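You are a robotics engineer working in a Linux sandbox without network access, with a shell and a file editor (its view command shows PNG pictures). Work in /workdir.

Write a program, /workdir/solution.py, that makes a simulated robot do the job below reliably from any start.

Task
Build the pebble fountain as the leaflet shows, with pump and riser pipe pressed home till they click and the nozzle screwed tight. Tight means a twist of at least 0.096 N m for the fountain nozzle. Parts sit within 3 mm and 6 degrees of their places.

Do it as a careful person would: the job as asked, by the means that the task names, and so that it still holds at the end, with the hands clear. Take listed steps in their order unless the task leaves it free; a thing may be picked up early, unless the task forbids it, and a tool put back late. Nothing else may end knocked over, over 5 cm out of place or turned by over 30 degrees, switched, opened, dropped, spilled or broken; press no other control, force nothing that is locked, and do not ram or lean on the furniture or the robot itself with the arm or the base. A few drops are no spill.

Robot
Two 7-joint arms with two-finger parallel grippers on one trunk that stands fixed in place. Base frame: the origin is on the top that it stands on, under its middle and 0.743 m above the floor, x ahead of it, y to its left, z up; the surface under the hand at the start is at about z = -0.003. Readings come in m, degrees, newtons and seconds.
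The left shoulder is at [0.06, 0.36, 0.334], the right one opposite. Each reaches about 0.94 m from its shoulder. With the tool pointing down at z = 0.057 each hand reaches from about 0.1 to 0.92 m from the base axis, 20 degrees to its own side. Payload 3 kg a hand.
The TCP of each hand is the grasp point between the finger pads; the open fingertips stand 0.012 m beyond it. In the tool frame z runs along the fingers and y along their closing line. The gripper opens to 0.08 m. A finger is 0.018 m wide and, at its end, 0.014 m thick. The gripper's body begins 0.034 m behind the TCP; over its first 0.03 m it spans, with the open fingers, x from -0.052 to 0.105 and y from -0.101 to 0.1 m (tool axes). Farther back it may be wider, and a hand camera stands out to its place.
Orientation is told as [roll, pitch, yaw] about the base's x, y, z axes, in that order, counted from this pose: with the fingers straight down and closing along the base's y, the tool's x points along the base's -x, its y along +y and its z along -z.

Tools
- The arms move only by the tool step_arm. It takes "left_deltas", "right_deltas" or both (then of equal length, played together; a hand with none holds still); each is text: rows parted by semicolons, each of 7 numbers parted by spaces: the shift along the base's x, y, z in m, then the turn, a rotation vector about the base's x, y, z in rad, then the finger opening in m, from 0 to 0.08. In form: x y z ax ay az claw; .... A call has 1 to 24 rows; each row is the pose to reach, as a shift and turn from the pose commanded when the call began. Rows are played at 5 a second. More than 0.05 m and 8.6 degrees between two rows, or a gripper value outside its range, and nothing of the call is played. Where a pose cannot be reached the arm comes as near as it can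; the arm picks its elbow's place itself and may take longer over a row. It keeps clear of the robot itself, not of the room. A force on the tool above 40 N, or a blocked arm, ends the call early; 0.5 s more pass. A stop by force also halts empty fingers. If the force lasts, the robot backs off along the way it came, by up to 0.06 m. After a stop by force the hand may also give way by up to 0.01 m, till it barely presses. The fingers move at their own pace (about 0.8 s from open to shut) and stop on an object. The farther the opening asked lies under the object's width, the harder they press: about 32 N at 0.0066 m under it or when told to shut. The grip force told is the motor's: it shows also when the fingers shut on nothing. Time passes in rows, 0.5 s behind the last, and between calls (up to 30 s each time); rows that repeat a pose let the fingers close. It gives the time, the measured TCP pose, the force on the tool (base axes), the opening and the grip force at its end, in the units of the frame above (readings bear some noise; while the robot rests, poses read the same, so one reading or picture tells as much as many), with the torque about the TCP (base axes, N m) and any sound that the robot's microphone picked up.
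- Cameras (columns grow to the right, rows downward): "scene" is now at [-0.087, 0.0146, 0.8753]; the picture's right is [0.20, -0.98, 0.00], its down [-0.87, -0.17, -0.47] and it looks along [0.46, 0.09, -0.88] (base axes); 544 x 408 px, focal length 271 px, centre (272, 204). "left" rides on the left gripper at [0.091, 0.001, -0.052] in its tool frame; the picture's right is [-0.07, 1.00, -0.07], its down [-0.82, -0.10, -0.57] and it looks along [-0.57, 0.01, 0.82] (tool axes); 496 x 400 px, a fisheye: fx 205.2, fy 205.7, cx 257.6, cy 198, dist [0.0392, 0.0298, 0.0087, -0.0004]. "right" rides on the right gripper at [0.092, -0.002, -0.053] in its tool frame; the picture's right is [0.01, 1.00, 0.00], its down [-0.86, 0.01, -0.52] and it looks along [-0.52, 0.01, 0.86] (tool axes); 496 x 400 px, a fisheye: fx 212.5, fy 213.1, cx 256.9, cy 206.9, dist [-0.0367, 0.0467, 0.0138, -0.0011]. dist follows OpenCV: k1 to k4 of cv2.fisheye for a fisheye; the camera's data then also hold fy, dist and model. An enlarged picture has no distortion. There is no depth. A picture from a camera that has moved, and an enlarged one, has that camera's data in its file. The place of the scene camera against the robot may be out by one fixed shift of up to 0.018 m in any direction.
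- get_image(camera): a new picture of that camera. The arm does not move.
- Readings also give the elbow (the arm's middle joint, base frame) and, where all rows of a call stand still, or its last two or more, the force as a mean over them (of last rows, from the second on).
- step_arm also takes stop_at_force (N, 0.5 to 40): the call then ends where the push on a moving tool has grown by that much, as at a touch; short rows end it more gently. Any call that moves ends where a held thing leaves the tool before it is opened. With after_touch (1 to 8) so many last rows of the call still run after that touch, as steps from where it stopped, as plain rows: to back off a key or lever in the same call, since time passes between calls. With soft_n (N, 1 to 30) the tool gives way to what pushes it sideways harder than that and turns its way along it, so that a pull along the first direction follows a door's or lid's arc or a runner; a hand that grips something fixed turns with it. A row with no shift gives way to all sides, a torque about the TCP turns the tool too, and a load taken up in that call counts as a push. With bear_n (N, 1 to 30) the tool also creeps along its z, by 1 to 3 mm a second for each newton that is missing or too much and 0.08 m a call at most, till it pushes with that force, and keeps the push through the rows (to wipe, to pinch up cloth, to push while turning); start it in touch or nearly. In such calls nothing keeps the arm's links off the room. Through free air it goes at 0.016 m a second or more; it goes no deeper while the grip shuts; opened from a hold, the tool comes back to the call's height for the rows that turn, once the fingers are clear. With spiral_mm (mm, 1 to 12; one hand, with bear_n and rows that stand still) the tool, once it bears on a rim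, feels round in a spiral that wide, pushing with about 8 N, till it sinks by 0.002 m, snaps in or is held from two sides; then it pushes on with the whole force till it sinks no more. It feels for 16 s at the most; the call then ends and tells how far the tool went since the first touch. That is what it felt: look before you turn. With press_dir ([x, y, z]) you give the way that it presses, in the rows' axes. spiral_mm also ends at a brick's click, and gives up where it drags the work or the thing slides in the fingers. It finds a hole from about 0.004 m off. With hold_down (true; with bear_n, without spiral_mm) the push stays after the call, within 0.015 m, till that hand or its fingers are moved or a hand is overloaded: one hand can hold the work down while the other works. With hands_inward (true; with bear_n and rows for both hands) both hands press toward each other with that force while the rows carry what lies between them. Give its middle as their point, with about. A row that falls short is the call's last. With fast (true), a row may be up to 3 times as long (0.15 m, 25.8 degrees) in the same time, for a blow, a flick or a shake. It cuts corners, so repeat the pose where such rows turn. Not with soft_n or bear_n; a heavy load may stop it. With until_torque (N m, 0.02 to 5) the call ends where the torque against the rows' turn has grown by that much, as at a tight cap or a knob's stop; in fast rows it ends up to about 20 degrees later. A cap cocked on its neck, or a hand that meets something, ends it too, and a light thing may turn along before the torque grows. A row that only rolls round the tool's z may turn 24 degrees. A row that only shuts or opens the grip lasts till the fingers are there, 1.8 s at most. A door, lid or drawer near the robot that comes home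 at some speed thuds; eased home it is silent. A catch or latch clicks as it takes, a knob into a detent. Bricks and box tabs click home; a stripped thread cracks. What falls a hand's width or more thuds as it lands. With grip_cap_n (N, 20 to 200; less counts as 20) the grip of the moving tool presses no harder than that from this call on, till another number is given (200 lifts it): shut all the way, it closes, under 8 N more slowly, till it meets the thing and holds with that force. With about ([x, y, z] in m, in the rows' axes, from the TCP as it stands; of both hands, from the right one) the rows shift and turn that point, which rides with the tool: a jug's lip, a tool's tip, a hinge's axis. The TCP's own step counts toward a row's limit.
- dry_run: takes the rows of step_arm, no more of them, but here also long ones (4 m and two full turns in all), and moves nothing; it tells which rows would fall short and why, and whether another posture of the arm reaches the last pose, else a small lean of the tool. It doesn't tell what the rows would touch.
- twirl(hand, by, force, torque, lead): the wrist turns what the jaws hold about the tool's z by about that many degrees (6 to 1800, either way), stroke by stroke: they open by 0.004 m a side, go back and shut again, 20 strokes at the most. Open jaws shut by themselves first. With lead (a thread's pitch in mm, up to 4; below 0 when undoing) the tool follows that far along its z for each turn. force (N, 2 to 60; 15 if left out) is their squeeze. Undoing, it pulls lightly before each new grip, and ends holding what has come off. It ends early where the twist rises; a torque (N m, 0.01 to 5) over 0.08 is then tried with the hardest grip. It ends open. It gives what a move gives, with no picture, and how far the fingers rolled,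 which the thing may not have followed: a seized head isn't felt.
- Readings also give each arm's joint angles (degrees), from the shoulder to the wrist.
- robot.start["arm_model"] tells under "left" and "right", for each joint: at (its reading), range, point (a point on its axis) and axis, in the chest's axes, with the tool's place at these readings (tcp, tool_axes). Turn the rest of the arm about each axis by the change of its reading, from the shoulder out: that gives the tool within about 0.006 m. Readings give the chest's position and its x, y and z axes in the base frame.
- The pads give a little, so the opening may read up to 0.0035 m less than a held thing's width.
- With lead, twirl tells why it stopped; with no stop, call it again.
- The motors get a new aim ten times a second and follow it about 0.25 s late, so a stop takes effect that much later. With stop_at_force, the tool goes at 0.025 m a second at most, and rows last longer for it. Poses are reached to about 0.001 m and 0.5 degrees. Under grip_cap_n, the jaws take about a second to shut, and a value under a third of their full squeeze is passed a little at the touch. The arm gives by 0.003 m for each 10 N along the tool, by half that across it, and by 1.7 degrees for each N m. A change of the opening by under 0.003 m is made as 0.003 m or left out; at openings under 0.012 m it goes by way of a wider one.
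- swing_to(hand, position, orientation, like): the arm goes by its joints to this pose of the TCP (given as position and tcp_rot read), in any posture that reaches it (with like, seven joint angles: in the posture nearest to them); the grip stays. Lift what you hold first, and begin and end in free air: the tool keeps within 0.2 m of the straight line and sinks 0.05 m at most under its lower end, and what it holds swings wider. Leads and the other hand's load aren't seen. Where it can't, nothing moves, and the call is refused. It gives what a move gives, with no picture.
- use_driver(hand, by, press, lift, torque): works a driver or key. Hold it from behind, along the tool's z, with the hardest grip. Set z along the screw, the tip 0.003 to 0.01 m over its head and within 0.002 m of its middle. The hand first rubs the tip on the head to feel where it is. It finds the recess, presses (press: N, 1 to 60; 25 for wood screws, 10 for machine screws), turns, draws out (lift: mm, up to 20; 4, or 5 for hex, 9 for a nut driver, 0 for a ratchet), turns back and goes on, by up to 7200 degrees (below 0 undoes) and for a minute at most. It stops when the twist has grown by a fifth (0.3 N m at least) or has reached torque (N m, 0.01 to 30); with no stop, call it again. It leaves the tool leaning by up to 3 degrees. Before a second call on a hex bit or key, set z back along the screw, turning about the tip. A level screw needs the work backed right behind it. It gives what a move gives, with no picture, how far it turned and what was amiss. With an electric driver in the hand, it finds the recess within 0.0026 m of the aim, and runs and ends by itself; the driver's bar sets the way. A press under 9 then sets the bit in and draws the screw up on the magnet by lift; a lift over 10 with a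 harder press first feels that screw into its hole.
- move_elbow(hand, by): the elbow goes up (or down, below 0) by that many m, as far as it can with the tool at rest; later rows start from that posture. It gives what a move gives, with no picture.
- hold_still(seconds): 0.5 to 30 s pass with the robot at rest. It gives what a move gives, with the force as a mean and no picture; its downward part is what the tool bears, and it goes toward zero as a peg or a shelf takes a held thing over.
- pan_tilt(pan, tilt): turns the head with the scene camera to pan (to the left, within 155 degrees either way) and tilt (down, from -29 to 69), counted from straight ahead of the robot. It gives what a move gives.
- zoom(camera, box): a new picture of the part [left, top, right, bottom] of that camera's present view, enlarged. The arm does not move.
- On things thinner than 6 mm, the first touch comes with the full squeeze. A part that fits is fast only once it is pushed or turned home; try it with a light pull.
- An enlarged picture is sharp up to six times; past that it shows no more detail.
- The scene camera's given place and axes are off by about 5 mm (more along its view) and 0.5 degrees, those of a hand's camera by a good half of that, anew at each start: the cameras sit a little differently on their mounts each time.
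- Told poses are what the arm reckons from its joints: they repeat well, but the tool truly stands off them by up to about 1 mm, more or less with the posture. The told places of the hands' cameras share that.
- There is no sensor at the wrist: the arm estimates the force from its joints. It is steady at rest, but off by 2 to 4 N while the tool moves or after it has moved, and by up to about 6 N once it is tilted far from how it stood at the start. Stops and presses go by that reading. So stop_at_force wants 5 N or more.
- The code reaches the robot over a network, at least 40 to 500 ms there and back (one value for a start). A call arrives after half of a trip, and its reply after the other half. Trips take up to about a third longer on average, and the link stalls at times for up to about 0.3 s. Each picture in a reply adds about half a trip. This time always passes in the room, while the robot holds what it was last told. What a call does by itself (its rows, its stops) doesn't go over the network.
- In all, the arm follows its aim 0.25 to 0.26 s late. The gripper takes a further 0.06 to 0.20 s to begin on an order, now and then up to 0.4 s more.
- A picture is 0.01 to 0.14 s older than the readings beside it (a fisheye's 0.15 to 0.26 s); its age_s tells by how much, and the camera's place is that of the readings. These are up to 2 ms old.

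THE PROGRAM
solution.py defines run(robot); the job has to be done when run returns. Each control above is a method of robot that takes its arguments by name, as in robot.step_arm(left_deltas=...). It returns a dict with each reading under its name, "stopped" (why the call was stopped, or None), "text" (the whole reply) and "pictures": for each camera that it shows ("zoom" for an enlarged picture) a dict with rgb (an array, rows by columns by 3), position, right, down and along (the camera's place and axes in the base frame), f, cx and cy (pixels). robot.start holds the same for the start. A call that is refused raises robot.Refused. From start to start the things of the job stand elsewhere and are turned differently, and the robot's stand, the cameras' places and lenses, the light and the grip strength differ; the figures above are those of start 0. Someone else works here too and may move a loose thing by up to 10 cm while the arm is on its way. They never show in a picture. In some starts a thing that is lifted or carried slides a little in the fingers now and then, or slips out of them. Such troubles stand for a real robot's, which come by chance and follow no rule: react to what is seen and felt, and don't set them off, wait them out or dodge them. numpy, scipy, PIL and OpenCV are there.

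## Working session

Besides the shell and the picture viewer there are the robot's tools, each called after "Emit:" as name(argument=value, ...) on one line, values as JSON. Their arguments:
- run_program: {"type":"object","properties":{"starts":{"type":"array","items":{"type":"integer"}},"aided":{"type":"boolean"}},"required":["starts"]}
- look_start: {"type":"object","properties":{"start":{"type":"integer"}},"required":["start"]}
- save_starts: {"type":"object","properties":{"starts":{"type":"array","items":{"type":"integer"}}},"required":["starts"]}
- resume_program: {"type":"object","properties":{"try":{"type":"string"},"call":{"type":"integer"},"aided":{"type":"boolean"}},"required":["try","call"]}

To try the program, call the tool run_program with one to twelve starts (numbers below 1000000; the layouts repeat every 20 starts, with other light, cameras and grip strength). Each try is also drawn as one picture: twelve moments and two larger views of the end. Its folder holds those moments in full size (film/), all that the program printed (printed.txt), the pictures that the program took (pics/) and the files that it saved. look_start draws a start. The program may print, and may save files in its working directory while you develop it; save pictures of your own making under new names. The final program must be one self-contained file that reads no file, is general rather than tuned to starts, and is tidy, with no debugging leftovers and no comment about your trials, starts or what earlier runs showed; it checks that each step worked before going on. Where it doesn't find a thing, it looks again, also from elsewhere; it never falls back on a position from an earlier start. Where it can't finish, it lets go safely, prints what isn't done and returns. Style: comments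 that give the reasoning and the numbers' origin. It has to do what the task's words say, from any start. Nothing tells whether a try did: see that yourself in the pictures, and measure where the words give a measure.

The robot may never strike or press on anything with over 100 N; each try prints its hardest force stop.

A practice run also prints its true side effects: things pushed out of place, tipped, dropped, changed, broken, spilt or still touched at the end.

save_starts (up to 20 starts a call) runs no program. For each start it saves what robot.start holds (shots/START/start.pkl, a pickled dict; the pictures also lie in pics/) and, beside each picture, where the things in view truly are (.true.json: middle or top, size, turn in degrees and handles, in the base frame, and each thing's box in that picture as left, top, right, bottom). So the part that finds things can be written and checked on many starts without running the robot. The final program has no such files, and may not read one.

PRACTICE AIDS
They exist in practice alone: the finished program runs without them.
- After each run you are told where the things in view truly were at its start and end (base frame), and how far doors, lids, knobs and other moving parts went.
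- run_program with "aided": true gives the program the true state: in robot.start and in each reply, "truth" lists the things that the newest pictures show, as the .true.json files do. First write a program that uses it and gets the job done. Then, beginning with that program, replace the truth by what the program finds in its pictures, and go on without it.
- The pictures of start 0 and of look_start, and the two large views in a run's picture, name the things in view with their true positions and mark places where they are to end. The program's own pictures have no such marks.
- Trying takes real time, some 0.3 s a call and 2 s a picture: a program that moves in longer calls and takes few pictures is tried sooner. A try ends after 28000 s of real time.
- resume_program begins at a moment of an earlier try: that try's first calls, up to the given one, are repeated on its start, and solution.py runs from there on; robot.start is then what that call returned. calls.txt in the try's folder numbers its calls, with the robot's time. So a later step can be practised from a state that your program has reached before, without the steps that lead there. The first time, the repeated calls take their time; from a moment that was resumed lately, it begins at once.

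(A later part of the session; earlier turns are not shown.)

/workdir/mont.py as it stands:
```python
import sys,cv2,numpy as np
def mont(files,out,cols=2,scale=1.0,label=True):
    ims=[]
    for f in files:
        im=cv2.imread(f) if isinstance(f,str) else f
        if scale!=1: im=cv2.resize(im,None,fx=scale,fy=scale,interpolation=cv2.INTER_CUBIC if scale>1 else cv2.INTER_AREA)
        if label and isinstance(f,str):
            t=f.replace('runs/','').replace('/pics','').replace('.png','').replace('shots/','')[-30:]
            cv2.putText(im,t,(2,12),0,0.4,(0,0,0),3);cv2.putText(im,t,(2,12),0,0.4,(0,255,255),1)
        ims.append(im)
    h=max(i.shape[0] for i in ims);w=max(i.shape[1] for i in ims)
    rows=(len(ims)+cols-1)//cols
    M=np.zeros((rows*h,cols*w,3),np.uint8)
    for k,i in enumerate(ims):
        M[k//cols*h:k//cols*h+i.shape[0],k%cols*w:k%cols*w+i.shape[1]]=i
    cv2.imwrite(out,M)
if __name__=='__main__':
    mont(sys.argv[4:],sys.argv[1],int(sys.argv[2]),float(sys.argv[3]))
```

Emit:
run_program(starts=[71,72,73,74,75,76])

```text
start 71: the program ran to its end; ended at 1525 s after 869 calls; force stops 0; side effects: none; picture: runs/040_start71/film.png
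truly, at the start (base frame, m): fountain basin middle [0.314, 0.058, 0.024], turned -92.0 degrees; filter cartridge middle [0.45, -0.109, 0.009], turned 92.0 degrees; filter cartridge middle [0.187, -0.029, 0.009], turned -93.0 degrees; fountain deck middle [0.281, 0.336, 0.002], turned -89.0 degrees; candle cup middle [0.172, -0.26, -0.001], turned 153.0 degrees; tea light middle [0.461, 0.192, 0.0], turned -29.0 degrees; candle cup middle [0.474, -0.259, -0.001], turned 142.0 degrees; tea light middle [0.442, -0.339, 0.0], turned 160.0 degrees; grey pebble middle [0.328, -0.257, 0.001], turned -84.0 degrees; spacer ring middle [0.571, 0.408, -0.002], turned -141.0 degrees; red pebble middle [0.199, -0.145, 0.001], turned -92.0 degrees; spacer ring middle [0.517, 0.153, -0.002], turned -147.0 degrees; white pebble middle [0.362, -0.161, 0.001], turned -92.0 degrees; spacer ring middle [0.076, 0.241, -0.002], turned 141.0 degrees; black pebble middle [0.226, -0.428, 0.001], turned 147.0 degrees; spacer ring middle [0.638, 0.145, -0.002], turned -122.0 degrees
truly, at the end (base frame, m): fountain basin middle [0.314, 0.058, 0.024], turned -92.0 degrees; fountain deck middle [0.314, 0.058, 0.055], turned -92.0 degrees; candle cup middle [0.172, -0.26, -0.001], turned 153.0 degrees; tea light middle [0.461, 0.192, 0.0], turned -29.0 degrees; candle cup middle [0.474, -0.259, -0.001], turned 142.0 degrees; tea light middle [0.442, -0.339, 0.0], turned 160.0 degrees; grey pebble middle [0.314, 0.057, 0.074], turned -92.0 degrees; red pebble middle [0.314, 0.056, 0.103], turned -67.0 degrees; white pebble middle [0.313, 0.059, 0.132], turned -112.0 degrees; spacer ring middle [0.076, 0.241, -0.002], turned 141.0 degrees; black pebble middle [0.226, -0.428, 0.001],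 turned 147.0 degrees; spacer ring middle [0.638, 0.145, -0.002], turned -122.0 degrees; yellow pebble middle [0.08, -0.186, 0.0], turned -105.0 degrees; riser pipe middle [0.314, 0.058, 0.119], turned 22.0 degrees; fountain nozzle middle [0.458, 0.038, 0.004], turned 109.0 degrees
there is no way to put the red pebble down
the red pebble slipped out of the fingers
the ring slipped out of the fingers
the right hand fell short: out of reach
the right hand fell short: out of reach
the right hand fell short: out of reach
the right hand fell short: out of reach
Not done: ring, black pebble, ring, yellow pebble, nozzle, cup, cup, tea light, tea light
steps 10 calls 869 real 1261 cpu 223 MB 440

start 72: the program ran to its end; ended at 1115 s after 633 calls; force stops 0; side effects: none; picture: runs/040_start72/film.png
truly, at the start (base frame, m): fountain basin middle [0.325, 0.124, 0.031], turned -90.0 degrees; filter cartridge middle [0.497, 0.008, 0.017], turned -64.0 degrees; filter cartridge middle [0.086, 0.22, 0.017], turned -174.0 degrees; fountain deck middle [0.244, 0.393, 0.01], turned -88.0 degrees; candle cup middle [0.346, -0.172, 0.006], turned 19.0 degrees; tea light middle [0.542, 0.189, 0.008], turned -179.0 degrees; candle cup middle [0.452, -0.111, 0.006], turned 85.0 degrees; tea light middle [0.511, -0.218, 0.008], turned -5.0 degrees; grey pebble middle [0.144, 0.064, 0.009], turned 26.0 degrees; red pebble middle [0.435, -0.281, 0.009], turned -98.0 degrees; white pebble middle [0.561, -0.294, 0.008], turned 101.0 degrees; spacer ring middle [0.559, 0.291, 0.006], turned -30.0 degrees; black pebble middle [0.225, -0.231, 0.008], turned -3.0 degrees; spacer ring middle [0.35, 0.406, 0.016], turned 114.0 degrees; yellow pebble middle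 [0.232, -0.136, 0.008], turned -62.0 degrees; fountain pump middle [0.121, -0.052, 0.019], turned 0.0 degrees
truly, at the end (base frame, m): fountain basin middle [0.325, 0.125, 0.031], turned -90.0 degrees; filter cartridge middle [0.497, 0.008, 0.017], turned -64.0 degrees; filter cartridge middle [0.086, 0.22, 0.017], turned -174.0 degrees; fountain deck middle [0.244, 0.393, 0.01], turned -88.0 degrees; candle cup middle [0.346, -0.172, 0.006], turned 19.0 degrees; tea light middle [0.542, 0.189, 0.008], turned -179.0 degrees; candle cup middle [0.452, -0.111, 0.006], turned 85.0 degrees; tea light middle [0.511, -0.218, 0.008], turned -5.0 degrees; grey pebble middle [0.144, 0.064, 0.009], turned 26.0 degrees; red pebble middle [0.435, -0.281, 0.009], turned -98.0 degrees; white pebble middle [0.561, -0.294, 0.008], turned 101.0 degrees; spacer ring middle [0.559, 0.291, 0.006], turned -30.0 degrees; black pebble middle [0.225, -0.231, 0.008], turned -3.0 degrees; yellow pebble middle [0.232, -0.136, 0.008], turned -62.0 degrees; fountain pump middle [0.325, 0.125, 0.029], turned 89.0 degrees; riser pipe middle [0.376, 0.534, 0.097], turned 14.0 degrees
the views of the basin do not agree
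the pump slipped out of the fingers
the pump slipped out of the fingers
no hand gets a good hold of the filter
no hand gets a good hold of the filter
no hand gets a good hold of the filter
no hand gets a good hold of the filter
Not done: filter, filter, pipe, deck, grey pebble, ring, red pebble, ring, white pebble, ring, black pebble, ring, yellow pebble, nozzle, cup, cup, tea light, tea light
steps 1 calls 633 real 859 cpu 217 MB 461

start 73: the program ran to its end; ended at 1143 s after 723 calls; force stops 0; side effects: none; picture: runs/040_start73/film.png
truly, at the start (base frame, m): fountain basin middle [0.337, 0.098, 0.027], turned -79.0 degrees; filter cartridge middle [0.14, 0.057, 0.012], turned -32.0 degrees; filter cartridge middle [0.223, 0.096, 0.012], turned 128.0 degrees; fountain deck middle [0.222, 0.373, 0.005], turned -85.0 degrees; candle cup middle [0.431, -0.154, 0.001], turned -94.0 degrees; tea light middle [0.486, 0.02, 0.003], turned 30.0 degrees; candle cup middle [0.455, -0.094, 0.001], turned -103.0 degrees; tea light middle [0.501, -0.279, 0.003], turned 105.0 degrees; grey pebble middle [0.169, -0.198, 0.004], turned 103.0 degrees; red pebble middle [0.317, -0.095, 0.004], turned 8.0 degrees; spacer ring middle [0.462, 0.136, 0.001], turned 6.0 degrees; white pebble middle [0.386, -0.295, 0.003], turned 103.0 degrees; spacer ring middle [0.556, 0.337, 0.001], turned -141.0 degrees; black pebble middle [0.278, -0.191, 0.003], turned -105.0 degrees; spacer ring middle [0.636, 0.277, 0.001], turned 1.0 degrees; yellow pebble middle [0.333, -0.334, 0.003], turned 148.0 degrees
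truly, at the end (base frame, m): fountain basin middle [0.337, 0.098, 0.027], turned -79.0 degrees; fountain deck middle [0.337, 0.098, 0.059], turned -79.0 degrees; candle cup middle [0.431, -0.154, 0.001], turned -94.0 degrees; tea light middle [0.486, 0.02, 0.003], turned 30.0 degrees; candle cup middle [0.455, -0.094, 0.001], turned -103.0 degrees; tea light middle [0.501, -0.279, 0.003], turned 105.0 degrees; grey pebble middle [0.338, 0.097, 0.077], turned -78.0 degrees; red pebble middle [0.338, 0.097, 0.107], turned -54.0 degrees; white pebble middle [0.336, 0.098, 0.137], turned -99.0 degrees; black pebble middle [0.336, 0.099, 0.165], turned -63.0 degrees; yellow pebble middle [0.333, -0.334, 0.003], turned 148.0 degrees; riser pipe middle [0.337, 0.098, 0.124], turned 26.0 degrees; fountain nozzle middle [0.533, 0.175, 0.007], turned -150.0 degrees; centre column middle [0.467, 0.621, 0.068], turned 92.0 degrees
the right arm finds no clear way
the right arm finds no clear way
the right hand fell short: out of reach
the right arm finds no clear way
Not done: ring, yellow pebble, nozzle, cup, cup, tea light, tea light
steps 12 calls 723 real 1048 cpu 192 MB 439

start 74: the program ran to its end; ended at 1593 s after 862 calls; force stops 0; side effects: none; picture: runs/040_start74/film.png
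truly, at the start (base frame, m): fountain basin middle [0.361, 0.104, 0.027], turned -98.0 degrees; filter cartridge middle [0.135, 0.172, 0.013], turned 101.0 degrees; filter cartridge middle [0.259, 0.184, 0.013], turned 175.0 degrees; fountain deck middle [0.347, 0.399, 0.006], turned -98.0 degrees; candle cup middle [0.279, -0.282, 0.003], turned 56.0 degrees; tea light middle [0.34, -0.084, 0.004], turned 17.0 degrees; candle cup middle [0.184, -0.224, 0.003], turned 178.0 degrees; tea light middle [0.354, -0.307, 0.004], turned 77.0 degrees; grey pebble middle [0.037, -0.169, 0.005], turned 56.0 degrees; spacer ring middle [0.644, 0.377, 0.002], turned 57.0 degrees; red pebble middle [0.366, -0.4, 0.005], turned -43.0 degrees; spacer ring middle [0.195, 0.26, 0.002], turned -148.0 degrees; white pebble middle [0.545, 0.14, 0.004], turned -101.0 degrees; spacer ring middle [0.51, 0.385, 0.012], turned 60.0 degrees; black pebble middle [0.414, -0.196, 0.004], turned -113.0 degrees; spacer ring middle [0.636, 0.175, 0.002], turned 109.0 degrees
truly, at the end (base frame, m): fountain basin middle [0.361, 0.104, 0.027], turned -98.0 degrees; fountain deck middle [0.361, 0.105, 0.057], turned -98.0 degrees; candle cup middle [0.349, 0.018, 0.058], turned -56.0 degrees; tea light middle [0.372, 0.191, 0.063], turned 156.0 degrees; candle cup middle [0.373, 0.192, 0.058], turned -162.0 degrees; tea light middle [0.349, 0.018, 0.063], turned 10.0 degrees; grey pebble middle [0.361, 0.103, 0.076], turned -98.0 degrees; red pebble middle [0.361, 0.103, 0.104], turned -72.0 degrees; spacer ring middle [0.361, 0.104, 0.174], turned 54.0 degrees; white pebble middle [0.36, 0.105, 0.132], turned -118.0 degrees; black pebble middle [0.36, 0.105, 0.16], turned -83.0 degrees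; spacer ring middle [0.361, 0.105, 0.146], turned -49.0 degrees; yellow pebble middle [0.361, 0.105, 0.187], turned -107.0 degrees; riser pipe middle [0.361, 0.104, 0.12], turned -67.0 degrees; fountain nozzle middle [0.361, 0.104, 0.208], turned -29.0 degrees
the fingers did not close on the tea light
The fountain is built.
steps 19 calls 862 real 1564 cpu 121 MB 436

start 75: the program ran to its end; ended at 1526 s after 865 calls; force stops 0; side effects: none; picture: runs/040_start75/film.png
truly, at the start (base frame, m): fountain basin middle [0.423, -0.178, 0.025], turned 178.0 degrees; filter cartridge middle [0.204, -0.137, 0.011], turned 161.0 degrees; filter cartridge middle [0.113, -0.123, 0.011], turned 24.0 degrees; fountain deck middle [0.22, 0.12, 0.004], turned 24.0 degrees; candle cup middle [0.211, -0.532, 0.001], turned -168.0 degrees; tea light middle [0.509, -0.574, 0.002], turned 157.0 degrees; candle cup middle [0.507, -0.352, 0.001], turned -151.0 degrees; tea light middle [0.496, -0.449, 0.002], turned -156.0 degrees; grey pebble middle [0.496, -0.684, 0.003], turned -74.0 degrees; spacer ring middle [0.581, -0.012, 0.0], turned -157.0 degrees; red pebble middle [0.393, -0.337, 0.003], turned -67.0 degrees; spacer ring middle [0.194, -0.214, 0.0], turned 128.0 degrees; white pebble middle [0.157, -0.628, 0.003], turned 173.0 degrees; spacer ring middle [0.628, -0.172, 0.0], turned -155.0 degrees; black pebble middle [0.336, -0.474, 0.003], turned -104.0 degrees; spacer ring middle [0.438, 0.0, 0.01], turned 69.0 degrees
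truly, at the end (base frame, m): fountain basin middle [0.423, -0.178, 0.025], turned 178.0 degrees; fountain deck middle [0.423, -0.178, 0.056], turned -2.0 degrees; candle cup middle [0.511, -0.181, 0.056], turned -96.0 degrees; tea light middle [0.511, -0.181, 0.062], turned 140.0 degrees; candle cup middle [0.334, -0.176, 0.056], turned 57.0 degrees; tea light middle [0.335, -0.176, 0.062], turned -68.0 degrees; grey pebble middle [0.424, -0.177, 0.074], turned -1.0 degrees; red pebble middle [0.424, -0.177, 0.103], turned 23.0 degrees; white pebble middle [0.423, -0.178, 0.131], turned -22.0 degrees; spacer ring middle [0.423, -0.178, 0.173], turned -81.0 degrees; black pebble middle [0.422, -0.179, 0.159], turned 13.0 degrees; yellow pebble middle [0.422, -0.177, 0.187], turned -12.0 degrees; fountain nozzle middle [0.423, -0.178, 0.207], turned -152.0 degrees
the fingers did not close on the pump
The fountain is built.
steps 19 calls 865 real 1558 cpu 142 MB 442

start 76: the program ran to its end; ended at 1543 s after 884 calls; force stops 0; side effects: none; picture: runs/040_start76/film.png
truly, at the start (base frame, m): fountain basin middle [0.33, -0.063, 0.031], turned -80.0 degrees; filter cartridge middle [0.2, -0.197, 0.017], turned 36.0 degrees; filter cartridge middle [0.547, -0.196, 0.017], turned -27.0 degrees; fountain deck middle [0.221, 0.176, 0.01], turned 174.0 degrees; candle cup middle [0.516, -0.112, 0.006], turned -103.0 degrees; tea light middle [0.545, -0.31, 0.008], turned 148.0 degrees; candle cup middle [0.455, -0.32, 0.006], turned -89.0 degrees; tea light middle [0.485, -0.419, 0.008], turned -101.0 degrees; grey pebble middle [0.235, -0.264, 0.009], turned 5.0 degrees; spacer ring middle [0.62, 0.264, 0.006], turned -8.0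 degrees; red pebble middle [0.239, -0.399, 0.009], turned 86.0 degrees; spacer ring middle [0.491, -0.028, 0.006], turned -38.0 degrees; white pebble middle [0.343, -0.344, 0.008], turned -74.0 degrees; spacer ring middle [0.441, 0.174, 0.016], turned -36.0 degrees; black pebble middle [0.302, -0.458, 0.008], turned -114.0 degrees; spacer ring middle [0.517, 0.053, 0.006], turned -172.0 degrees
truly, at the end (base frame, m): fountain basin middle [0.33, -0.064, 0.031], turned -80.0 degrees; fountain deck middle [0.33, -0.064, 0.063], turned -80.0 degrees; candle cup middle [0.346, -0.153, 0.063], turned 28.0 degrees; tea light middle [0.346, -0.152, 0.068], turned -22.0 degrees; candle cup middle [0.314, 0.024, 0.063], turned -34.0 degrees; tea light middle [0.315, 0.025, 0.068], turned 74.0 degrees; grey pebble middle [0.331, -0.066, 0.081], turned -80.0 degrees; spacer ring middle [0.33, -0.064, 0.182], turned -43.0 degrees; red pebble middle [0.331, -0.065, 0.111], turned -55.0 degrees; spacer ring middle [0.33, -0.064, 0.154], turned -14.0 degrees; white pebble middle [0.329, -0.065, 0.14], turned -100.0 degrees; black pebble middle [0.329, -0.064, 0.168], turned -65.0 degrees; yellow pebble middle [0.33, -0.063, 0.196], turned -89.0 degrees; fountain nozzle middle [0.33, -0.064, 0.217], turned -78.0 degrees
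the deck slipped out of the fingers
there is no way to put the grey pebble down
The fountain is built.
steps 19 calls 884 real 1529 cpu 160 MB 456
```

```bash
cd /workdir && cat why.sh lg.sh; ./why.sh '040*71' 3 | cut -c1-210
```

```text
#!/bin/sh
# why.sh RUN_START [n] : lines before each trouble
grep -B${2:-1} "^!!" $(ls -d /workdir/runs/$1)/log.txt | grep -v "^--" | sed 's/  */ /g; s/hand out of reach, approached as far as the arm can//' | cut -c1-${W:-300}
#!/bin/sh
# lg.sh RUN_START(e.g. 033*61) [from-step [to-step]] : compact log
f=$(ls -d /workdir/runs/$1)/log.txt
awk -v a=${2:-0} -v b=${3:-99} '/^== step/{s=$3} s>=a && s<=b' $f | grep -E "^  fit|==|  in |STOP|REFUSED|heard|rolled|push|^!!" | grep -v "_hold " | sed -e 's/stopped in row//; s/(.* hand): the force on the tool changed.*//; s/ seen [0-9.]*//; s/ clo [0-9.]*//; s/^  fit [0-9]*_\([0-9a-z_]*\) [a-z ]* sup/\1/; s/  */ /g' | awk '{k=$1; sub(/^[0-9]*_/,"",k); if(!(k=="measure_seat" && k==p)) print; p=k}' | cut -c1-${W:-140}
495 891 jaws<take l [ 199.5 -143.8 6. ] F [3.4, -2.2, 0.4] w 0.0497 
 fit 07_054_take red pebble sup 0.51/0.32 mv [-0.4 -0.2 0.2 -1.1 0. ] at [ 198.3 -141. -6.6] -81.7 sc 1.010
497 894 move<rise<take l [ 199.6 -143.8 46.7] F [2.7, -3.0, -2.2] w 0.0497 
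!! there is no way to put the red pebble down
502 904 swing_to<travel<visit<lay_down<free_hands l [603.3 352.2 354.8] F [1.5, -1.7, -4.6] w 0.0497 
503 906 swing_to<travel<visit<lay_down<free_hands l [616.1 160.9 189.1] F [11.3, -25.3, -13.9] w 0.0068 STOP stopped (left hand): the held thing left the tool; the commanded pose {'heard': 'thud'}
504 908 withdraw<travel<visit l [602.3 149.4 244.7] F [1.6, -0.2, -0.2] w 0.0 
!! the red pebble slipped out of the fingers
577 1034 jaws<take l [516.8 149.2 9.3] F [0.7, -0.6, 2.3] w 0.0205 
 fit 08_062_take ring sup 0.97/0.83 mv [-0.4 -0.3 -0.9 -0.2] at [516.6 152.5 -7.7] -0.0 sc 1.007
579 1036 move<rise<take l [517.2 149.3 49.4] F [0.5, -0.4, -0.6] w 0.0 STOP stopped in row 5 (left hand): the held thing left the tool; the comman 
!! the ring slipped out of the fingers
714 swing_to REFUSED it found no way there; nothing moved right [[35.9, 34.0, 49.2, 117.6, 105.9, 4.6, 3.3]] [37.8, 45.4, 54.1, 113.2, 126.0, -3.7, 4.1]
715 1251 move r [ 98.9 242.9 113. ] F [-1.5, -2.2, -1.3] w 0.0799 {'right ': "row 4 (row 4: the arm would meet the robot's body; short by 0.006 m and 2.0 degrees)"}
716 1252 move r [ 99.4 242.8 112.1] F [-1.5, -2.3, -1.2] w 0.0799 {'right ': 'row 1 (row 1: the arm would meet the other arm; short by 0.012 m and 3.0 degrees)'}
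!! the right hand fell short: out of reach
755 1327 move<take r [ 76.5 237.8 98.6] F [-1.3, -1.4, -1.2] w 0.0293 
756 1328 move<take r [ 75.8 237.9 52.6] F [0.2, -1.9, -0.7] w 0.0293 {'right ': "row 3 (row 3: the arm would meet the robot's body; short by 0.021 m and 0.0 degrees)"}
757 1329 move<take r [ 76. 237.9 52.7] F [0.3, -2.0, -0.8] w 0.0293 {'right ': "row 1 (row 1: the arm would meet the robot's body; short by 0.021 m and 0.0 degrees)"}
!! the right hand fell short: out of reach
797 1406 move<take r [ 76.5 237.8 99.2] F [0.9, -0.8, -1.5] w 0.0301 
798 1407 move<take r [ 76.2 238. 53. ] F [-0.2, -0.4, -0.3] w 0.0301 {'right ': "row 3 (row 3: the arm would meet the robot's body; short by 0.021 m and 0.0 degrees)"}
799 1408 move<take r [ 76.2 237.9 53.1] F [-0.3, -0.4, -0.3] w 0.0301 {'right ': "row 1 (row 1: the arm would meet the robot's body; short by 0.021 m and 0.0 degrees)"}
!! the right hand fell short: out of reach
864 swing_to REFUSED it found no way there; nothing moved right [[32.5, 16.1, 34.8, 121.2, -18.4, 23.3, -20.4]] [47.0, 34.0, 36.3, 126.2, -28.3, 11.8, -17.2]
865 1519 move r [ 85. 238.9 103.6] F [-0.2, -0.2, 0.3] w 0.0799 {'right ': "row 12 (row 12: the arm would meet the robot's body; short by 0.009 m and 1.0 degrees)"}
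866 1520 move r [ 84. 238.8 103.8] F [0.6, 0.4, -0.6] w 0.0799 {'right ': "row 1 (row 1: the arm would meet the robot's body; short by 0.009 m and 1.0 degrees)"}
!! the right hand fell short: out of reach
```

```bash
cd /workdir && ./why.sh '040*73' 3 | cut -c1-210; grep -n "examine\|!!\|in cal" runs/040_start72/log.txt | cut -c1-150 | head -40
```

```text
 in lie [-0.07 0.19 -0.52] -0.01
== step 12 ring call 601 cpu 81 loose 7
602 948 withdraw<travel<visit r [318.3 135.5 448.1] F [0.4, -2.2, 0.4] w 0.0797 
!! the right arm finds no clear way
629 987 move<visit<look_at l [340.8 587.8 409.3] F [2.0, 1.1, 0.4] w 0.0289 
== step 12 ring call 631 cpu 112 loose 7
632 1008 swing_to<travel<park<visit l [358.2 568.5 482.1] F [0.7, 0.8, 0.5] w 0.0289 
!! the right arm finds no clear way
690 swing_to REFUSED it found no way there; nothing moved right [[42.8, 26.1, 38.2, 127.3, 73.4, 24.9, 40.6]] [45.2, 34.8, 46.7, 125.1, 84.9, 11.0, 42.9]
691 1096 move r [ 96. 220.6 123.8] F [0.8, -1.3, 0.3] w 0.0797 {'right ': 'row 2 (row 2: the arm would meet the other arm; short by 0.018 m and 3.0 degrees)'}
692 1097 move r [ 95.1 220.5 123.7] F [0.6, -1.3, 0.3] w 0.0797 {'right ': 'row 1 (row 1: the arm would meet the other arm; short by 0.018 m and 3.0 degrees)'}
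!! the right hand fell short: out of reach
720 1124 move<visit<look_at l [290.9 571.9 409.5] F [2.5, 1.2, -0.5] w 0.0289 
== step 12 ring call 722 cpu 171 loose 7
723 1142 swing_to<travel<park<visit l [357.7 568.7 481.8] F [0.5, 0.5, -0.9] w 0.0289 
!! the right arm finds no clear way
23:  in cal [0.47 0.97 0.97 0.93]
24:!! the views of the basin do not agree
47:  in cal [0.77 0.88 0.73 0.69]
69:  in cal [1.   0.98 0.97 0.91]
88:  fit 00_004_examine0 pump sup 0.81/0.49 mv [ 0.1 -0.3 -0.1  1.1] at [120.  -52.9   0.6] -0.7 sc 1.009
95:!! the pump slipped out of the fingers
114:  fit 00_006_examine0 pump sup 0.76/0.46 mv [-0.1 -0.2 -0.2  1. ] at [121.2 -53.1   0.6] -0.3 sc 1.009
122:!! the pump slipped out of the fingers
141:  fit 00_008_examine0 pump sup 0.90/0.59 mv [-0.5  1.2 -1.6 -0.8] at [102.9 -60.4  -0.9] 117.6 sc 1.009
204:  fit 01_019_examine0 filter sup 0.89/0.70 mv [-0.8  0.6 -1.3  1.2] at [493.2   9.1  -0.6] 115.1 sc 1.009
213:  fit 01_020_examine0 filter sup 1.00/0.89 mv [-0.1 -0.3  1.2  0.7] at [496.7   8.8   2. ] 115.8 sc 1.009
222:  fit 01_021_examine0 filter sup 0.88/0.67 mv [-0.4  1.  -2.4  1.3] at [492.7   7.3  -1.6] 115.1 sc 1.009
231:  fit 01_022_examine0 filter sup 1.00/0.90 mv [ 0.5 -0.9  1.3 -1.3] at [496.8   8.8   2. ] 115.9 sc 1.009
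238:  fit 01_023_examine0 filter sup 0.91/0.75 mv [ 0.4 -0.9 -0.3 -0.8] at [493.6   9.1   0.4] 115.1 sc 1.009
246:  fit 01_024_examine0 filter sup 1.00/0.89 mv [ 0.8 -1.4  1.1 -1.3] at [496.7   8.9   1.9] 115.8 sc 1.009
255:  fit 01_025_examine0 filter sup 0.89/0.75 mv [ 0.3 -1.  -0.3 -0.7] at [493.5   9.1   0.4] 115.1 sc 1.009
263:  fit 01_026_examine0 filter sup 1.00/0.92 mv [ 0.8 -1.4  1.1 -1.3] at [496.7   8.8   1.8] 115.9 sc 1.009
264:!! no hand gets a good hold of the filter
283:  fit 01_027_examine0 filter sup 1.00/0.92 mv [0.1 0.  1.2 0.5] at [496.7   8.7   1.9] 115.8 sc 1.009
291:  fit 01_028_examine0 filter sup 0.86/0.73 mv [ 0.4 -0.9 -0.4 -0.7] at [493.5   9.    0.4] 115.1 sc 1.009
298:  fit 01_029_examine0 filter sup 1.00/0.90 mv [-0.3 -0.3  1.   0.7] at [496.7   8.7   1.7] 115.8 sc 1.009
306:  fit 01_030_examine0 filter sup 0.88/0.73 mv [ 0.3 -0.8 -0.4 -0.7] at [493.5   9.1   0.3] 115.1 sc 1.009
314:  fit 01_031_examine0 filter sup 1.00/0.89 mv [ 0.7 -0.5  1.  -3.3] at [496.6   8.6   1.7] 115.8 sc 1.009
321:  fit 01_032_examine0 filter sup 0.88/0.73 mv [-0.7  0.4 -0.6  1.3] at [493.5   9.    0.2] 115.1 sc 1.009
329:  fit 01_033_examine0 filter sup 1.00/0.91 mv [-0.4 -0.4  1.   0.7] at [496.8   8.6   1.7] 115.8 sc 1.009
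336:  fit 01_034_examine0 filter sup 0.86/0.73 mv [ 0.5 -1.  -0.3 -0.7] at [493.6   8.8   0.4] 115.1 sc 1.009
337:!! no hand gets a good hold of the filter
357:  fit 01_035_examine0 filter sup 1.00/0.93 mv [ 0.2 -0.   1.1  0.5] at [496.7   8.6   1.8] 115.8 sc 1.009
365:  fit 01_036_examine0 filter sup 0.88/0.76 mv [ 0.5 -1.2  0.1 -0.7] at [493.6   8.7   0.8] 115.1 sc 1.009
372:  fit 01_037_examine0 filter sup 1.00/0.90 mv [ 0.7 -1.2  1.1 -1.3] at [496.7   8.6   1.8] 115.8 sc 1.009
379:  fit 01_038_examine0 filter sup 0.88/0.72 mv [ 0.3  0.3 -0.6 -2.7] at [493.4   9.    0.2] 115.1 sc 1.009
386:  fit 01_039_examine0 filter sup 1.00/0.89 mv [ 0.7 -1.3  1.1 -1.3] at [496.5   8.9   1.8] 115.8 sc 1.009
394:  fit 01_040_examine0 filter sup 0.89/0.75 mv [-0.4 -0.1 -0.2 -2.7] at [493.7   8.8   0.5] 115.1 sc 1.009
402:  fit 01_041_examine0 filter sup 1.00/0.92 mv [ 0.7 -1.2  1.2 -1.3] at [496.8   8.8   1.9] 115.8 sc 1.009
409:  fit 01_042_examine0 filter sup 0.89/0.74 mv [-0.7  0.2 -0.4  1.3] at [493.7   8.9   0.3] 115.1 sc 1.009
410:!! no hand gets a good hold of the filter
430:  fit 01_043_examine0 filter sup 1.00/0.90 mv [0.2 0.2 1.  0.5] at [496.8   8.8   1.8] 115.8 sc 1.009
438:  fit 01_044_examine0 filter sup 0.88/0.74 mv [ 0.1  0.1 -0.5 -2.7] at [493.3   8.9   0.3] 115.2 sc 1.009
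446:  fit 01_045_examine0 filter sup 1.00/0.90 mv [-0.1 -0.5  1.3  0.7] at [496.7   8.4   2. ] 115.8 sc 1.009
454:  fit 01_046_examine0 filter sup 0.86/0.74 mv [ 0.2  0.8 -0.7 -0.7] at [493.4   9.2   0.1] 115.1 sc 1.009
```

```bash
cd /workdir && sed -n '1,125p' runs/040_start72/log.txt | grep -v "swing_to\|withdraw" | sed 's/  */ /g' | cut -c1-170 | grep "fit\|mount\|take\|!!\|cal"; grep -h "mount" runs/040*/log.txt; grep -h "swing_to.*left the tool" runs/0[34]*/log.txt | sed 's/  */ /g' | cut -c1-130
```

```text
 fit 00_001_calibrate pump sup 0.78/0.48 mv [ 0.1 -0.2 -4.3 -0. 1.6 1.3 0.5 -0.2 -0. 0.4] at [324. 125.2 -3.3] -90.6 sc 1.010
 mount [3.25 1.11 3.37]
 in cal [0.47 0.97 0.97 0.93]
!! the views of the basin do not agree
 fit 00_002_calibrate pump sup 0.65/0.43 mv [ 0.5 0.4 -0.1 -0.3 1. -1.2 2. -0.7 0.8 0.3] at [324.5 126. 0.7] -91.0 sc 1.005
 mount [0.83 3.05 2.6 ]
 in cal [0.77 0.88 0.73 0.69]
 fit 00_003_calibrate pump sup 0.91/0.65 mv [ 0. -0.2 -0.2 -0. 0.6 -1.3 0.3 -0.9 0. 0.2] at [324.6 125.2 0.8] -90.2 sc 1.013
 mount [-2.1 -0.22 3.24]
 in cal [1. 0.98 0.97 0.91]
== step 0 pump call 124 cpu 44 loose 19
 fit 00_004_examine0 pump sup 0.81/0.49 mv [ 0.1 -0.3 -0.1 1.1] at [120. -52.9 0.6] -0.7 sc 1.009
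131 208 move<take l [119.7 -53. 116.7] F [2.0, -0.4, 0.7] w 0.0429 
132 210 move<take l [120.3 -53.4 64.2] F [1.7, 0.4, -1.5] w 0.0429 
133 214 take l [119.9 -52.7 26.8] F [1.6, 0.2, 1.4] w 0.0429 
134 216 jaws<take l [119.9 -52.7 26.8] F [1.7, 0.1, 1.2] w 0.0347 
 fit 00_005_take pump sup 0.63/0.36 mv [ 0.1 -2.6 0.1 -0.7 0. ] at [120.1 -55.5 0.8] -1.4 sc 1.009
136 218 move<rise<take l [119.6 -52.2 66.5] F [0.8, -0.2, -1.8] w 0.0 STOP stopped in row 6 (left hand): the held thing left the tool; the comman 
!! the pump slipped out of the fingers
== step 0 pump call 166 cpu 80 loose 19
 fit 00_006_examine0 pump sup 0.76/0.46 mv [-0.1 -0.2 -0.2 1. ] at [121.2 -53.1 0.6] -0.3 sc 1.009
173 289 move<take l [121.3 -53.4 117.3] F [0.8, 0.8, -2.4] w 0.0429 
174 291 move<take l [121.2 -53.5 63.6] F [-0.1, -1.1, -1.5] w 0.0429 
175 294 take l [121.5 -53.5 26.9] F [0.7, 1.5, -1.8] w 0.0429 
176 296 jaws<take l [121.5 -53.5 27. ] F [0.7, 1.5, -1.6] w 0.0347 
 fit 00_007_take pump sup 0.66/0.39 mv [ 0.1 -3.3 -0.1 -1. -0. ] at [121.3 -56.4 0.7] -1.3 sc 1.009
178 299 move<rise<take l [121.3 -52.8 67. ] F [2.8, -0.2, -4.5] w 0.0347 
!! the pump slipped out of the fingers
  mount [ 2.57 -2.49  0.65]
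  mount [-2.78  3.28 -1.04]
  mount [3.25 1.11 3.37]
  mount [0.83 3.05 2.6 ]
  mount [-2.1  -0.22  3.24]
  mount [ 2.03 -1.98  2.55]
  mount [-2.47 -0.67 -0.23]
  mount [-3.22  3.04 -4.78]
  mount [-0.8   2.31 -0.35]
  mount [ 0.16  1.03 -0.16]
  mount [-0.18 -0.51  1.89]
  mount [ 0.04 -2.46  0.52]
  mount [-3.1  -1.8   0.89]
145 227 swing_to<swing<swing<swing<travel l [222.5 210.3 143.6] F [1.3, -1.0, -0.7] w 0.0 STOP stopped (left hand): the held thing
503 906 swing_to<travel<visit<lay_down<free_hands l [616.1 160.9 189.1] F [11.3, -25.3, -13.9] w 0.0068 STOP stopped (left hand): 
179 301 swing_to<travel<visit<insert l [110.3 -85.2 182.5] F [0.4, 1.3, 1.5] w 0.0 STOP stopped (left hand): the held thing left t
```

```bash
cd /workdir && cat fm.py; ls runs/040_start72/pics | head -30; cat src/15_body.py
```

```text
import sys,glob,cv2
from mont import mont
fs=sum((sorted(glob.glob(f'/workdir/runs/{a.split("/")[0]}*/f{a.split("/")[1]}*.jpg')) for a in sys.argv[1:]),[])
mont([cv2.imread(f) for f in fs],'/workdir/tmp/a.png',min(6,len(fs)),1);print(len(fs))
000_left.json
000_left.png
000_right.json
000_right.png
000_scene.json
000_scene.png
007_scene.json
007_scene.png
012_zoom.json
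012_zoom.png
013_zoom.json
013_zoom.png
014_left.json
014_left.png
015_zoom.json
015_zoom.png
016_zoom.json
016_zoom.png
024_zoom.json
024_zoom.png
025_zoom.json
025_zoom.png
031_zoom.json
031_zoom.png
032_zoom.json
032_zoom.png
037_zoom.json
037_zoom.png
038_zoom.json
038_zoom.png


# ---------------------------------------------------------------- the robot's body

def box(x, y, z, pitch=0.0):
    """A box from its spans in mm, pitched about its middle: the map from the cube [-1, 1]^3 to metres."""
    spans = np.array([x, y, z]) / 1000
    return pose(spans.mean(1), turn([0, 1, 0], pitch) * np.ptp(spans, axis=1) / 2)


def skin(boxes, spacing):
    """Points on the faces of boxes, at most `spacing` apart."""
    found = []
    for B in boxes:
        counts = np.ceil(2 * np.linalg.norm(B[:3, :3], axis=0) / spacing).astype(int) + 1
        grid = np.stack(np.meshgrid(*(np.linspace(-1, 1, n) for n in counts)), -1).reshape(-1, 3)
        found.append(apply(B, grid[abs(grid).max(1) == 1]))
    return np.concatenate(found)


# The gripper in its tool frame: the data sheet's figures, refined on pictures of the hand.
PALM = [box((-22, 22), (-102, 102), (-50, -34)),
        box((-32, 32), (-104, 104), (-105, -50)),
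        box((-45, 45), (-95, 95), (-145, -105)),        # wrist
        box((-53, -27), (-21, 21), (-81, -42)),         # housing opposite the camera
        box((22, 80), (-6, 6), (-91, -77), -24),        # camera stalk
        box((75, 100), (-14, 14), (-80, -45), -42)]     # camera
SIGHT = pose(rotation=turn([0, 1, 0], -58))  # the tool's frame, turned so that z runs from the camera to the pads
FINGER_TIP, FINGER_HALF_WIDTH, WIDEST = 0.012, 0.009, 0.08


def fingers(opening):
    inner = 500 * opening
    return [B for side in (1, -1) for B in (
        box((-9, 9), (side * inner, side * (inner + 14)), (-6, 12)),
        box((-10.5, 10.5), (side * (inner + 5), side * (inner + 27)), (-40, -6)))]


def balls(centres, radius):
    """Spheres as rows of x, y, z and radius; `centres` lists arrays of equal shape."""
    centres = np.stack(centres, -2)
    return np.concatenate([centres, np.full(centres.shape[:-1] + (1,), radius)], -1)


HAND_BALLS = np.r_[balls([np.array([0, y, -0.07]) for y in np.linspace(-0.075, 0.075, 5)], 0.042),
                   balls([np.array([0, y, -0.125]) for y in (-0.05, 0, 0.05)], 0.048),
                   balls([np.array([x, 0, -0.065]) for x in (-0.035, 0.055, 0.087)], 0.025),
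                   balls([np.array([0, y, -0.015]) for y in (-0.035, 0.035)], 0.02)]
# The post that carries the head: its foot, the plate on it and the pole, which leans back.
POST_BALLS = np.r_[balls([np.array([0, 0, z]) for z in (0.01, 0.04)], 0.052),
                   balls([np.array([x, 0, 0.09]) for x in (-0.06, -0.015, 0.03)], 0.034),
                   balls(list(np.linspace([0, 0, 0.12], [-0.17, 0, 0.85], 20)), 0.03),
                   balls([np.array([-0.12, 0, 0.88])], 0.1)]
# Circles (x, y, radius) round the flat plates on which the arms and the post stand.
ROBOT_FEET = ((0.02, 0.36, 0.22), (0.02, -0.36, 0.22), (-0.02, 0, 0.13))


def stand_balls(shoulder):
    """The part of an arm that never moves, from the table up to the shoulder."""
    return np.r_[shoulder[:2], 0, 0] + np.array([
        [-0.005, 0, 0.02, 0.085], [-0.07, 0, 0.03, 0.1], [0, 0, 0.09, 0.07], [0, 0, 0.15, 0.065],
        [0, 0, 0.21, 0.065], [0, 0, 0.27, 0.075]])


def arm_balls(kinematics, q):
    """For postures q: the tool poses, and spheres round the upper arm and the forearm."""
    T, points, axes = kinematics.forward(q)
    p, a = np.swapaxes(points, 0, 1), np.swapaxes(axes, 0, 1)
    back = a[4] * np.sign(np.sum(a[4] * (p[3] - p[4]), 1, keepdims=True))
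    upper = [balls([p[1] + s * a[1] for s in (-0.06, 0.06)], 0.068),
             balls([p[1] + s * (p[2] - p[1]) for s in (0.25, 0.45, 0.65, 0.85)], 0.067)]
    fore = [balls([p[3] + s * a[3] for s in (-0.05, 0.05)] + [p[4] + s * back for s in (0.2, 0.26, 0.32)], 0.062),
            balls([p[4] + s * back + t * a[5] for s in (0, 0.07, 0.14) for t in (-0.075, 0.075)], 0.05),
            balls([p[4]] + [p[6] - s * T[:, :3, 2] for s in (0.02, 0.07, 0.12)], 0.052)]
    return T, np.concatenate(upper, 1), np.concatenate(fore, 1)


def hand_balls(tools, load, grow=0.0):
    """Spheres round the hand and its load, for each of several tool poses."""
    spheres = np.tile(np.r_[HAND_BALLS, load] + [0, 0, 0, grow], (len(tools), 1, 1))
    spheres[..., :3] = carried(tools, spheres[..., :3])
    return spheres


def carried(tools, points):
    """Tool-frame points under each of several tool poses."""
    return points @ transposed(tools[:, :3, :3]) + tools[:, None, :3, 3]


def gap(these, those):
    """The least distance between two sets of spheres, for each posture."""
    a, b = these[..., :3], those[..., :3]
    squared = np.sum(a * a, -1)[..., :, None] + np.sum(b * b, -1)[..., None, :] - 2 * a @ transposed(b)
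    return (np.sqrt(abs(squared)) - these[..., :, None, 3] - those[..., None, :, 3]).min((-1, -2))


def cubes(spheres):
    """Boxes that hide about as much as the spheres do."""
    return [pose(ball[:3], 0.85 * ball[3] * np.eye(3)) for ball in spheres]
```

```bash
cd /workdir && cat mont.py; sed -n '1,48p' runs/040_start72/log.txt | sed 's/  */ /g' | cut -c1-110 | grep -v "swing_to\|withdraw"; ls runs/040_start72/pics | grep png | sed -n '14,32p' | tr '\n' ' '; cat > tmp/x.py <<'E'
import cv2,glob
from mont import mont
fs=sorted(glob.glob('runs/040_start72/pics/*.png'))[4:24]
ims=[cv2.resize(cv2.imread(f),(280,226)) for f in fs]
for im,f in zip(ims,fs): cv2.putText(im,f.split('/')[-1],(2,12),0,.4,(0,255,255),1)
mont(ims,'tmp/a.png',5)
E
./py tmp/x.py
```

```text
import sys,cv2,numpy as np
def mont(files,out,cols=2,scale=1.0,label=True):
    ims=[]
    for f in files:
        im=cv2.imread(f) if isinstance(f,str) else f
        if scale!=1: im=cv2.resize(im,None,fx=scale,fy=scale,interpolation=cv2.INTER_CUBIC if scale>1 else cv2.INTER_AREA)
        if label and isinstance(f,str):
            t=f.replace('runs/','').replace('/pics','').replace('.png','').replace('shots/','')[-30:]
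            cv2.putText(im,t,(2,12),0,0.4,(0,0,0),3);cv2.putText(im,t,(2,12),0,0.4,(0,255,255),1)
        ims.append(im)
    h=max(i.shape[0] for i in ims);w=max(i.shape[1] for i in ims)
    rows=(len(ims)+cols-1)//cols
    M=np.zeros((rows*h,cols*w,3),np.uint8)
    for k,i in enumerate(ims):
        M[k//cols*h:k//cols*h+i.shape[0],k%cols*w:k%cols*w+i.shape[1]]=i
    cv2.imwrite(out,M)
if __name__=='__main__':
    mont(sys.argv[4:],sys.argv[1],int(sys.argv[2]),float(sys.argv[3]))
1 2 park_arms<scene_pictures<measure_basin l [499.9 102.1 420. ] F [0.1, 1.6, -0.8] w 0.0799 
2 3 park_arms<scene_pictures<measure_basin r [ 473.3 -256.9 421. ] F [-0.5, -0.1, -0.7] w 0.0799 
5 10 measure_basin<survey<_run_code r [ 358.5 -568.2 481.5] F [0.0, 1.5, 0.9] w 0.0799 
9 17 move<visit<look_at l [299.7 88.1 262.4] F [1.8, 1.8, -1.7] w 0.0799 
19 28 move<visit<look_at l [340.3 94.7 259.9] F [0.5, 1.5, 0.6] w 0.0799 
25 37 move<visit<look_at l [338.9 154.4 139.8] F [1.9, 1.8, 0.0] w 0.0799 
30 43 move<visit<look_at l [301. 144. 127.8] F [0.3, 0.0, -0.8] w 0.0799 
 fit 00_001_calibrate pump sup 0.78/0.48 mv [ 0.1 -0.2 -4.3 -0. 1.6 1.3 0.5 -0.2 -0. 0.4] at [324. 125.2 -3.3]
 mount [3.25 1.11 3.37]
 in cal [0.47 0.97 0.97 0.93]
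!! the views of the basin do not agree
37 55 measure_basin<survey<_run_code r [ 358.5 -568.2 481.5] F [-0.3, 0.8, 0.9] w 0.0799 
41 62 move<visit<look_at l [299.3 88.3 262.6] F [1.8, 4.3, 0.3] w 0.0799 
51 73 move<visit<look_at l [340.4 94.8 260. ] F [1.2, 0.3, -0.8] w 0.0799 
57 82 move<visit<look_at l [339.3 154.6 139.9] F [1.0, 1.9, -1.0] w 0.0799 
62 89 move<visit<look_at l [301.5 143.7 127.6] F [0.6, -2.6, 0.2] w 0.0799 
 fit 00_002_calibrate pump sup 0.65/0.43 mv [ 0.5 0.4 -0.1 -0.3 1. -1.2 2. -0.7 0.8 0.3] at [324.5 126. 0.7] -
 mount [0.83 3.05 2.6 ]
 in cal [0.77 0.88 0.73 0.69]
037_zoom.png 038_zoom.png 046_scene.png 051_zoom.png 052_zoom.png 053_left.png 054_zoom.png 055_zoom.png 063_zoom.png 064_zoom.png 070_zoom.png 071_zoom.png 076_zoom.png 077_zoom.png 092_zoom.png 093_zoom.png 094_right.png 095_zoom.png 096_zoom.png 
```

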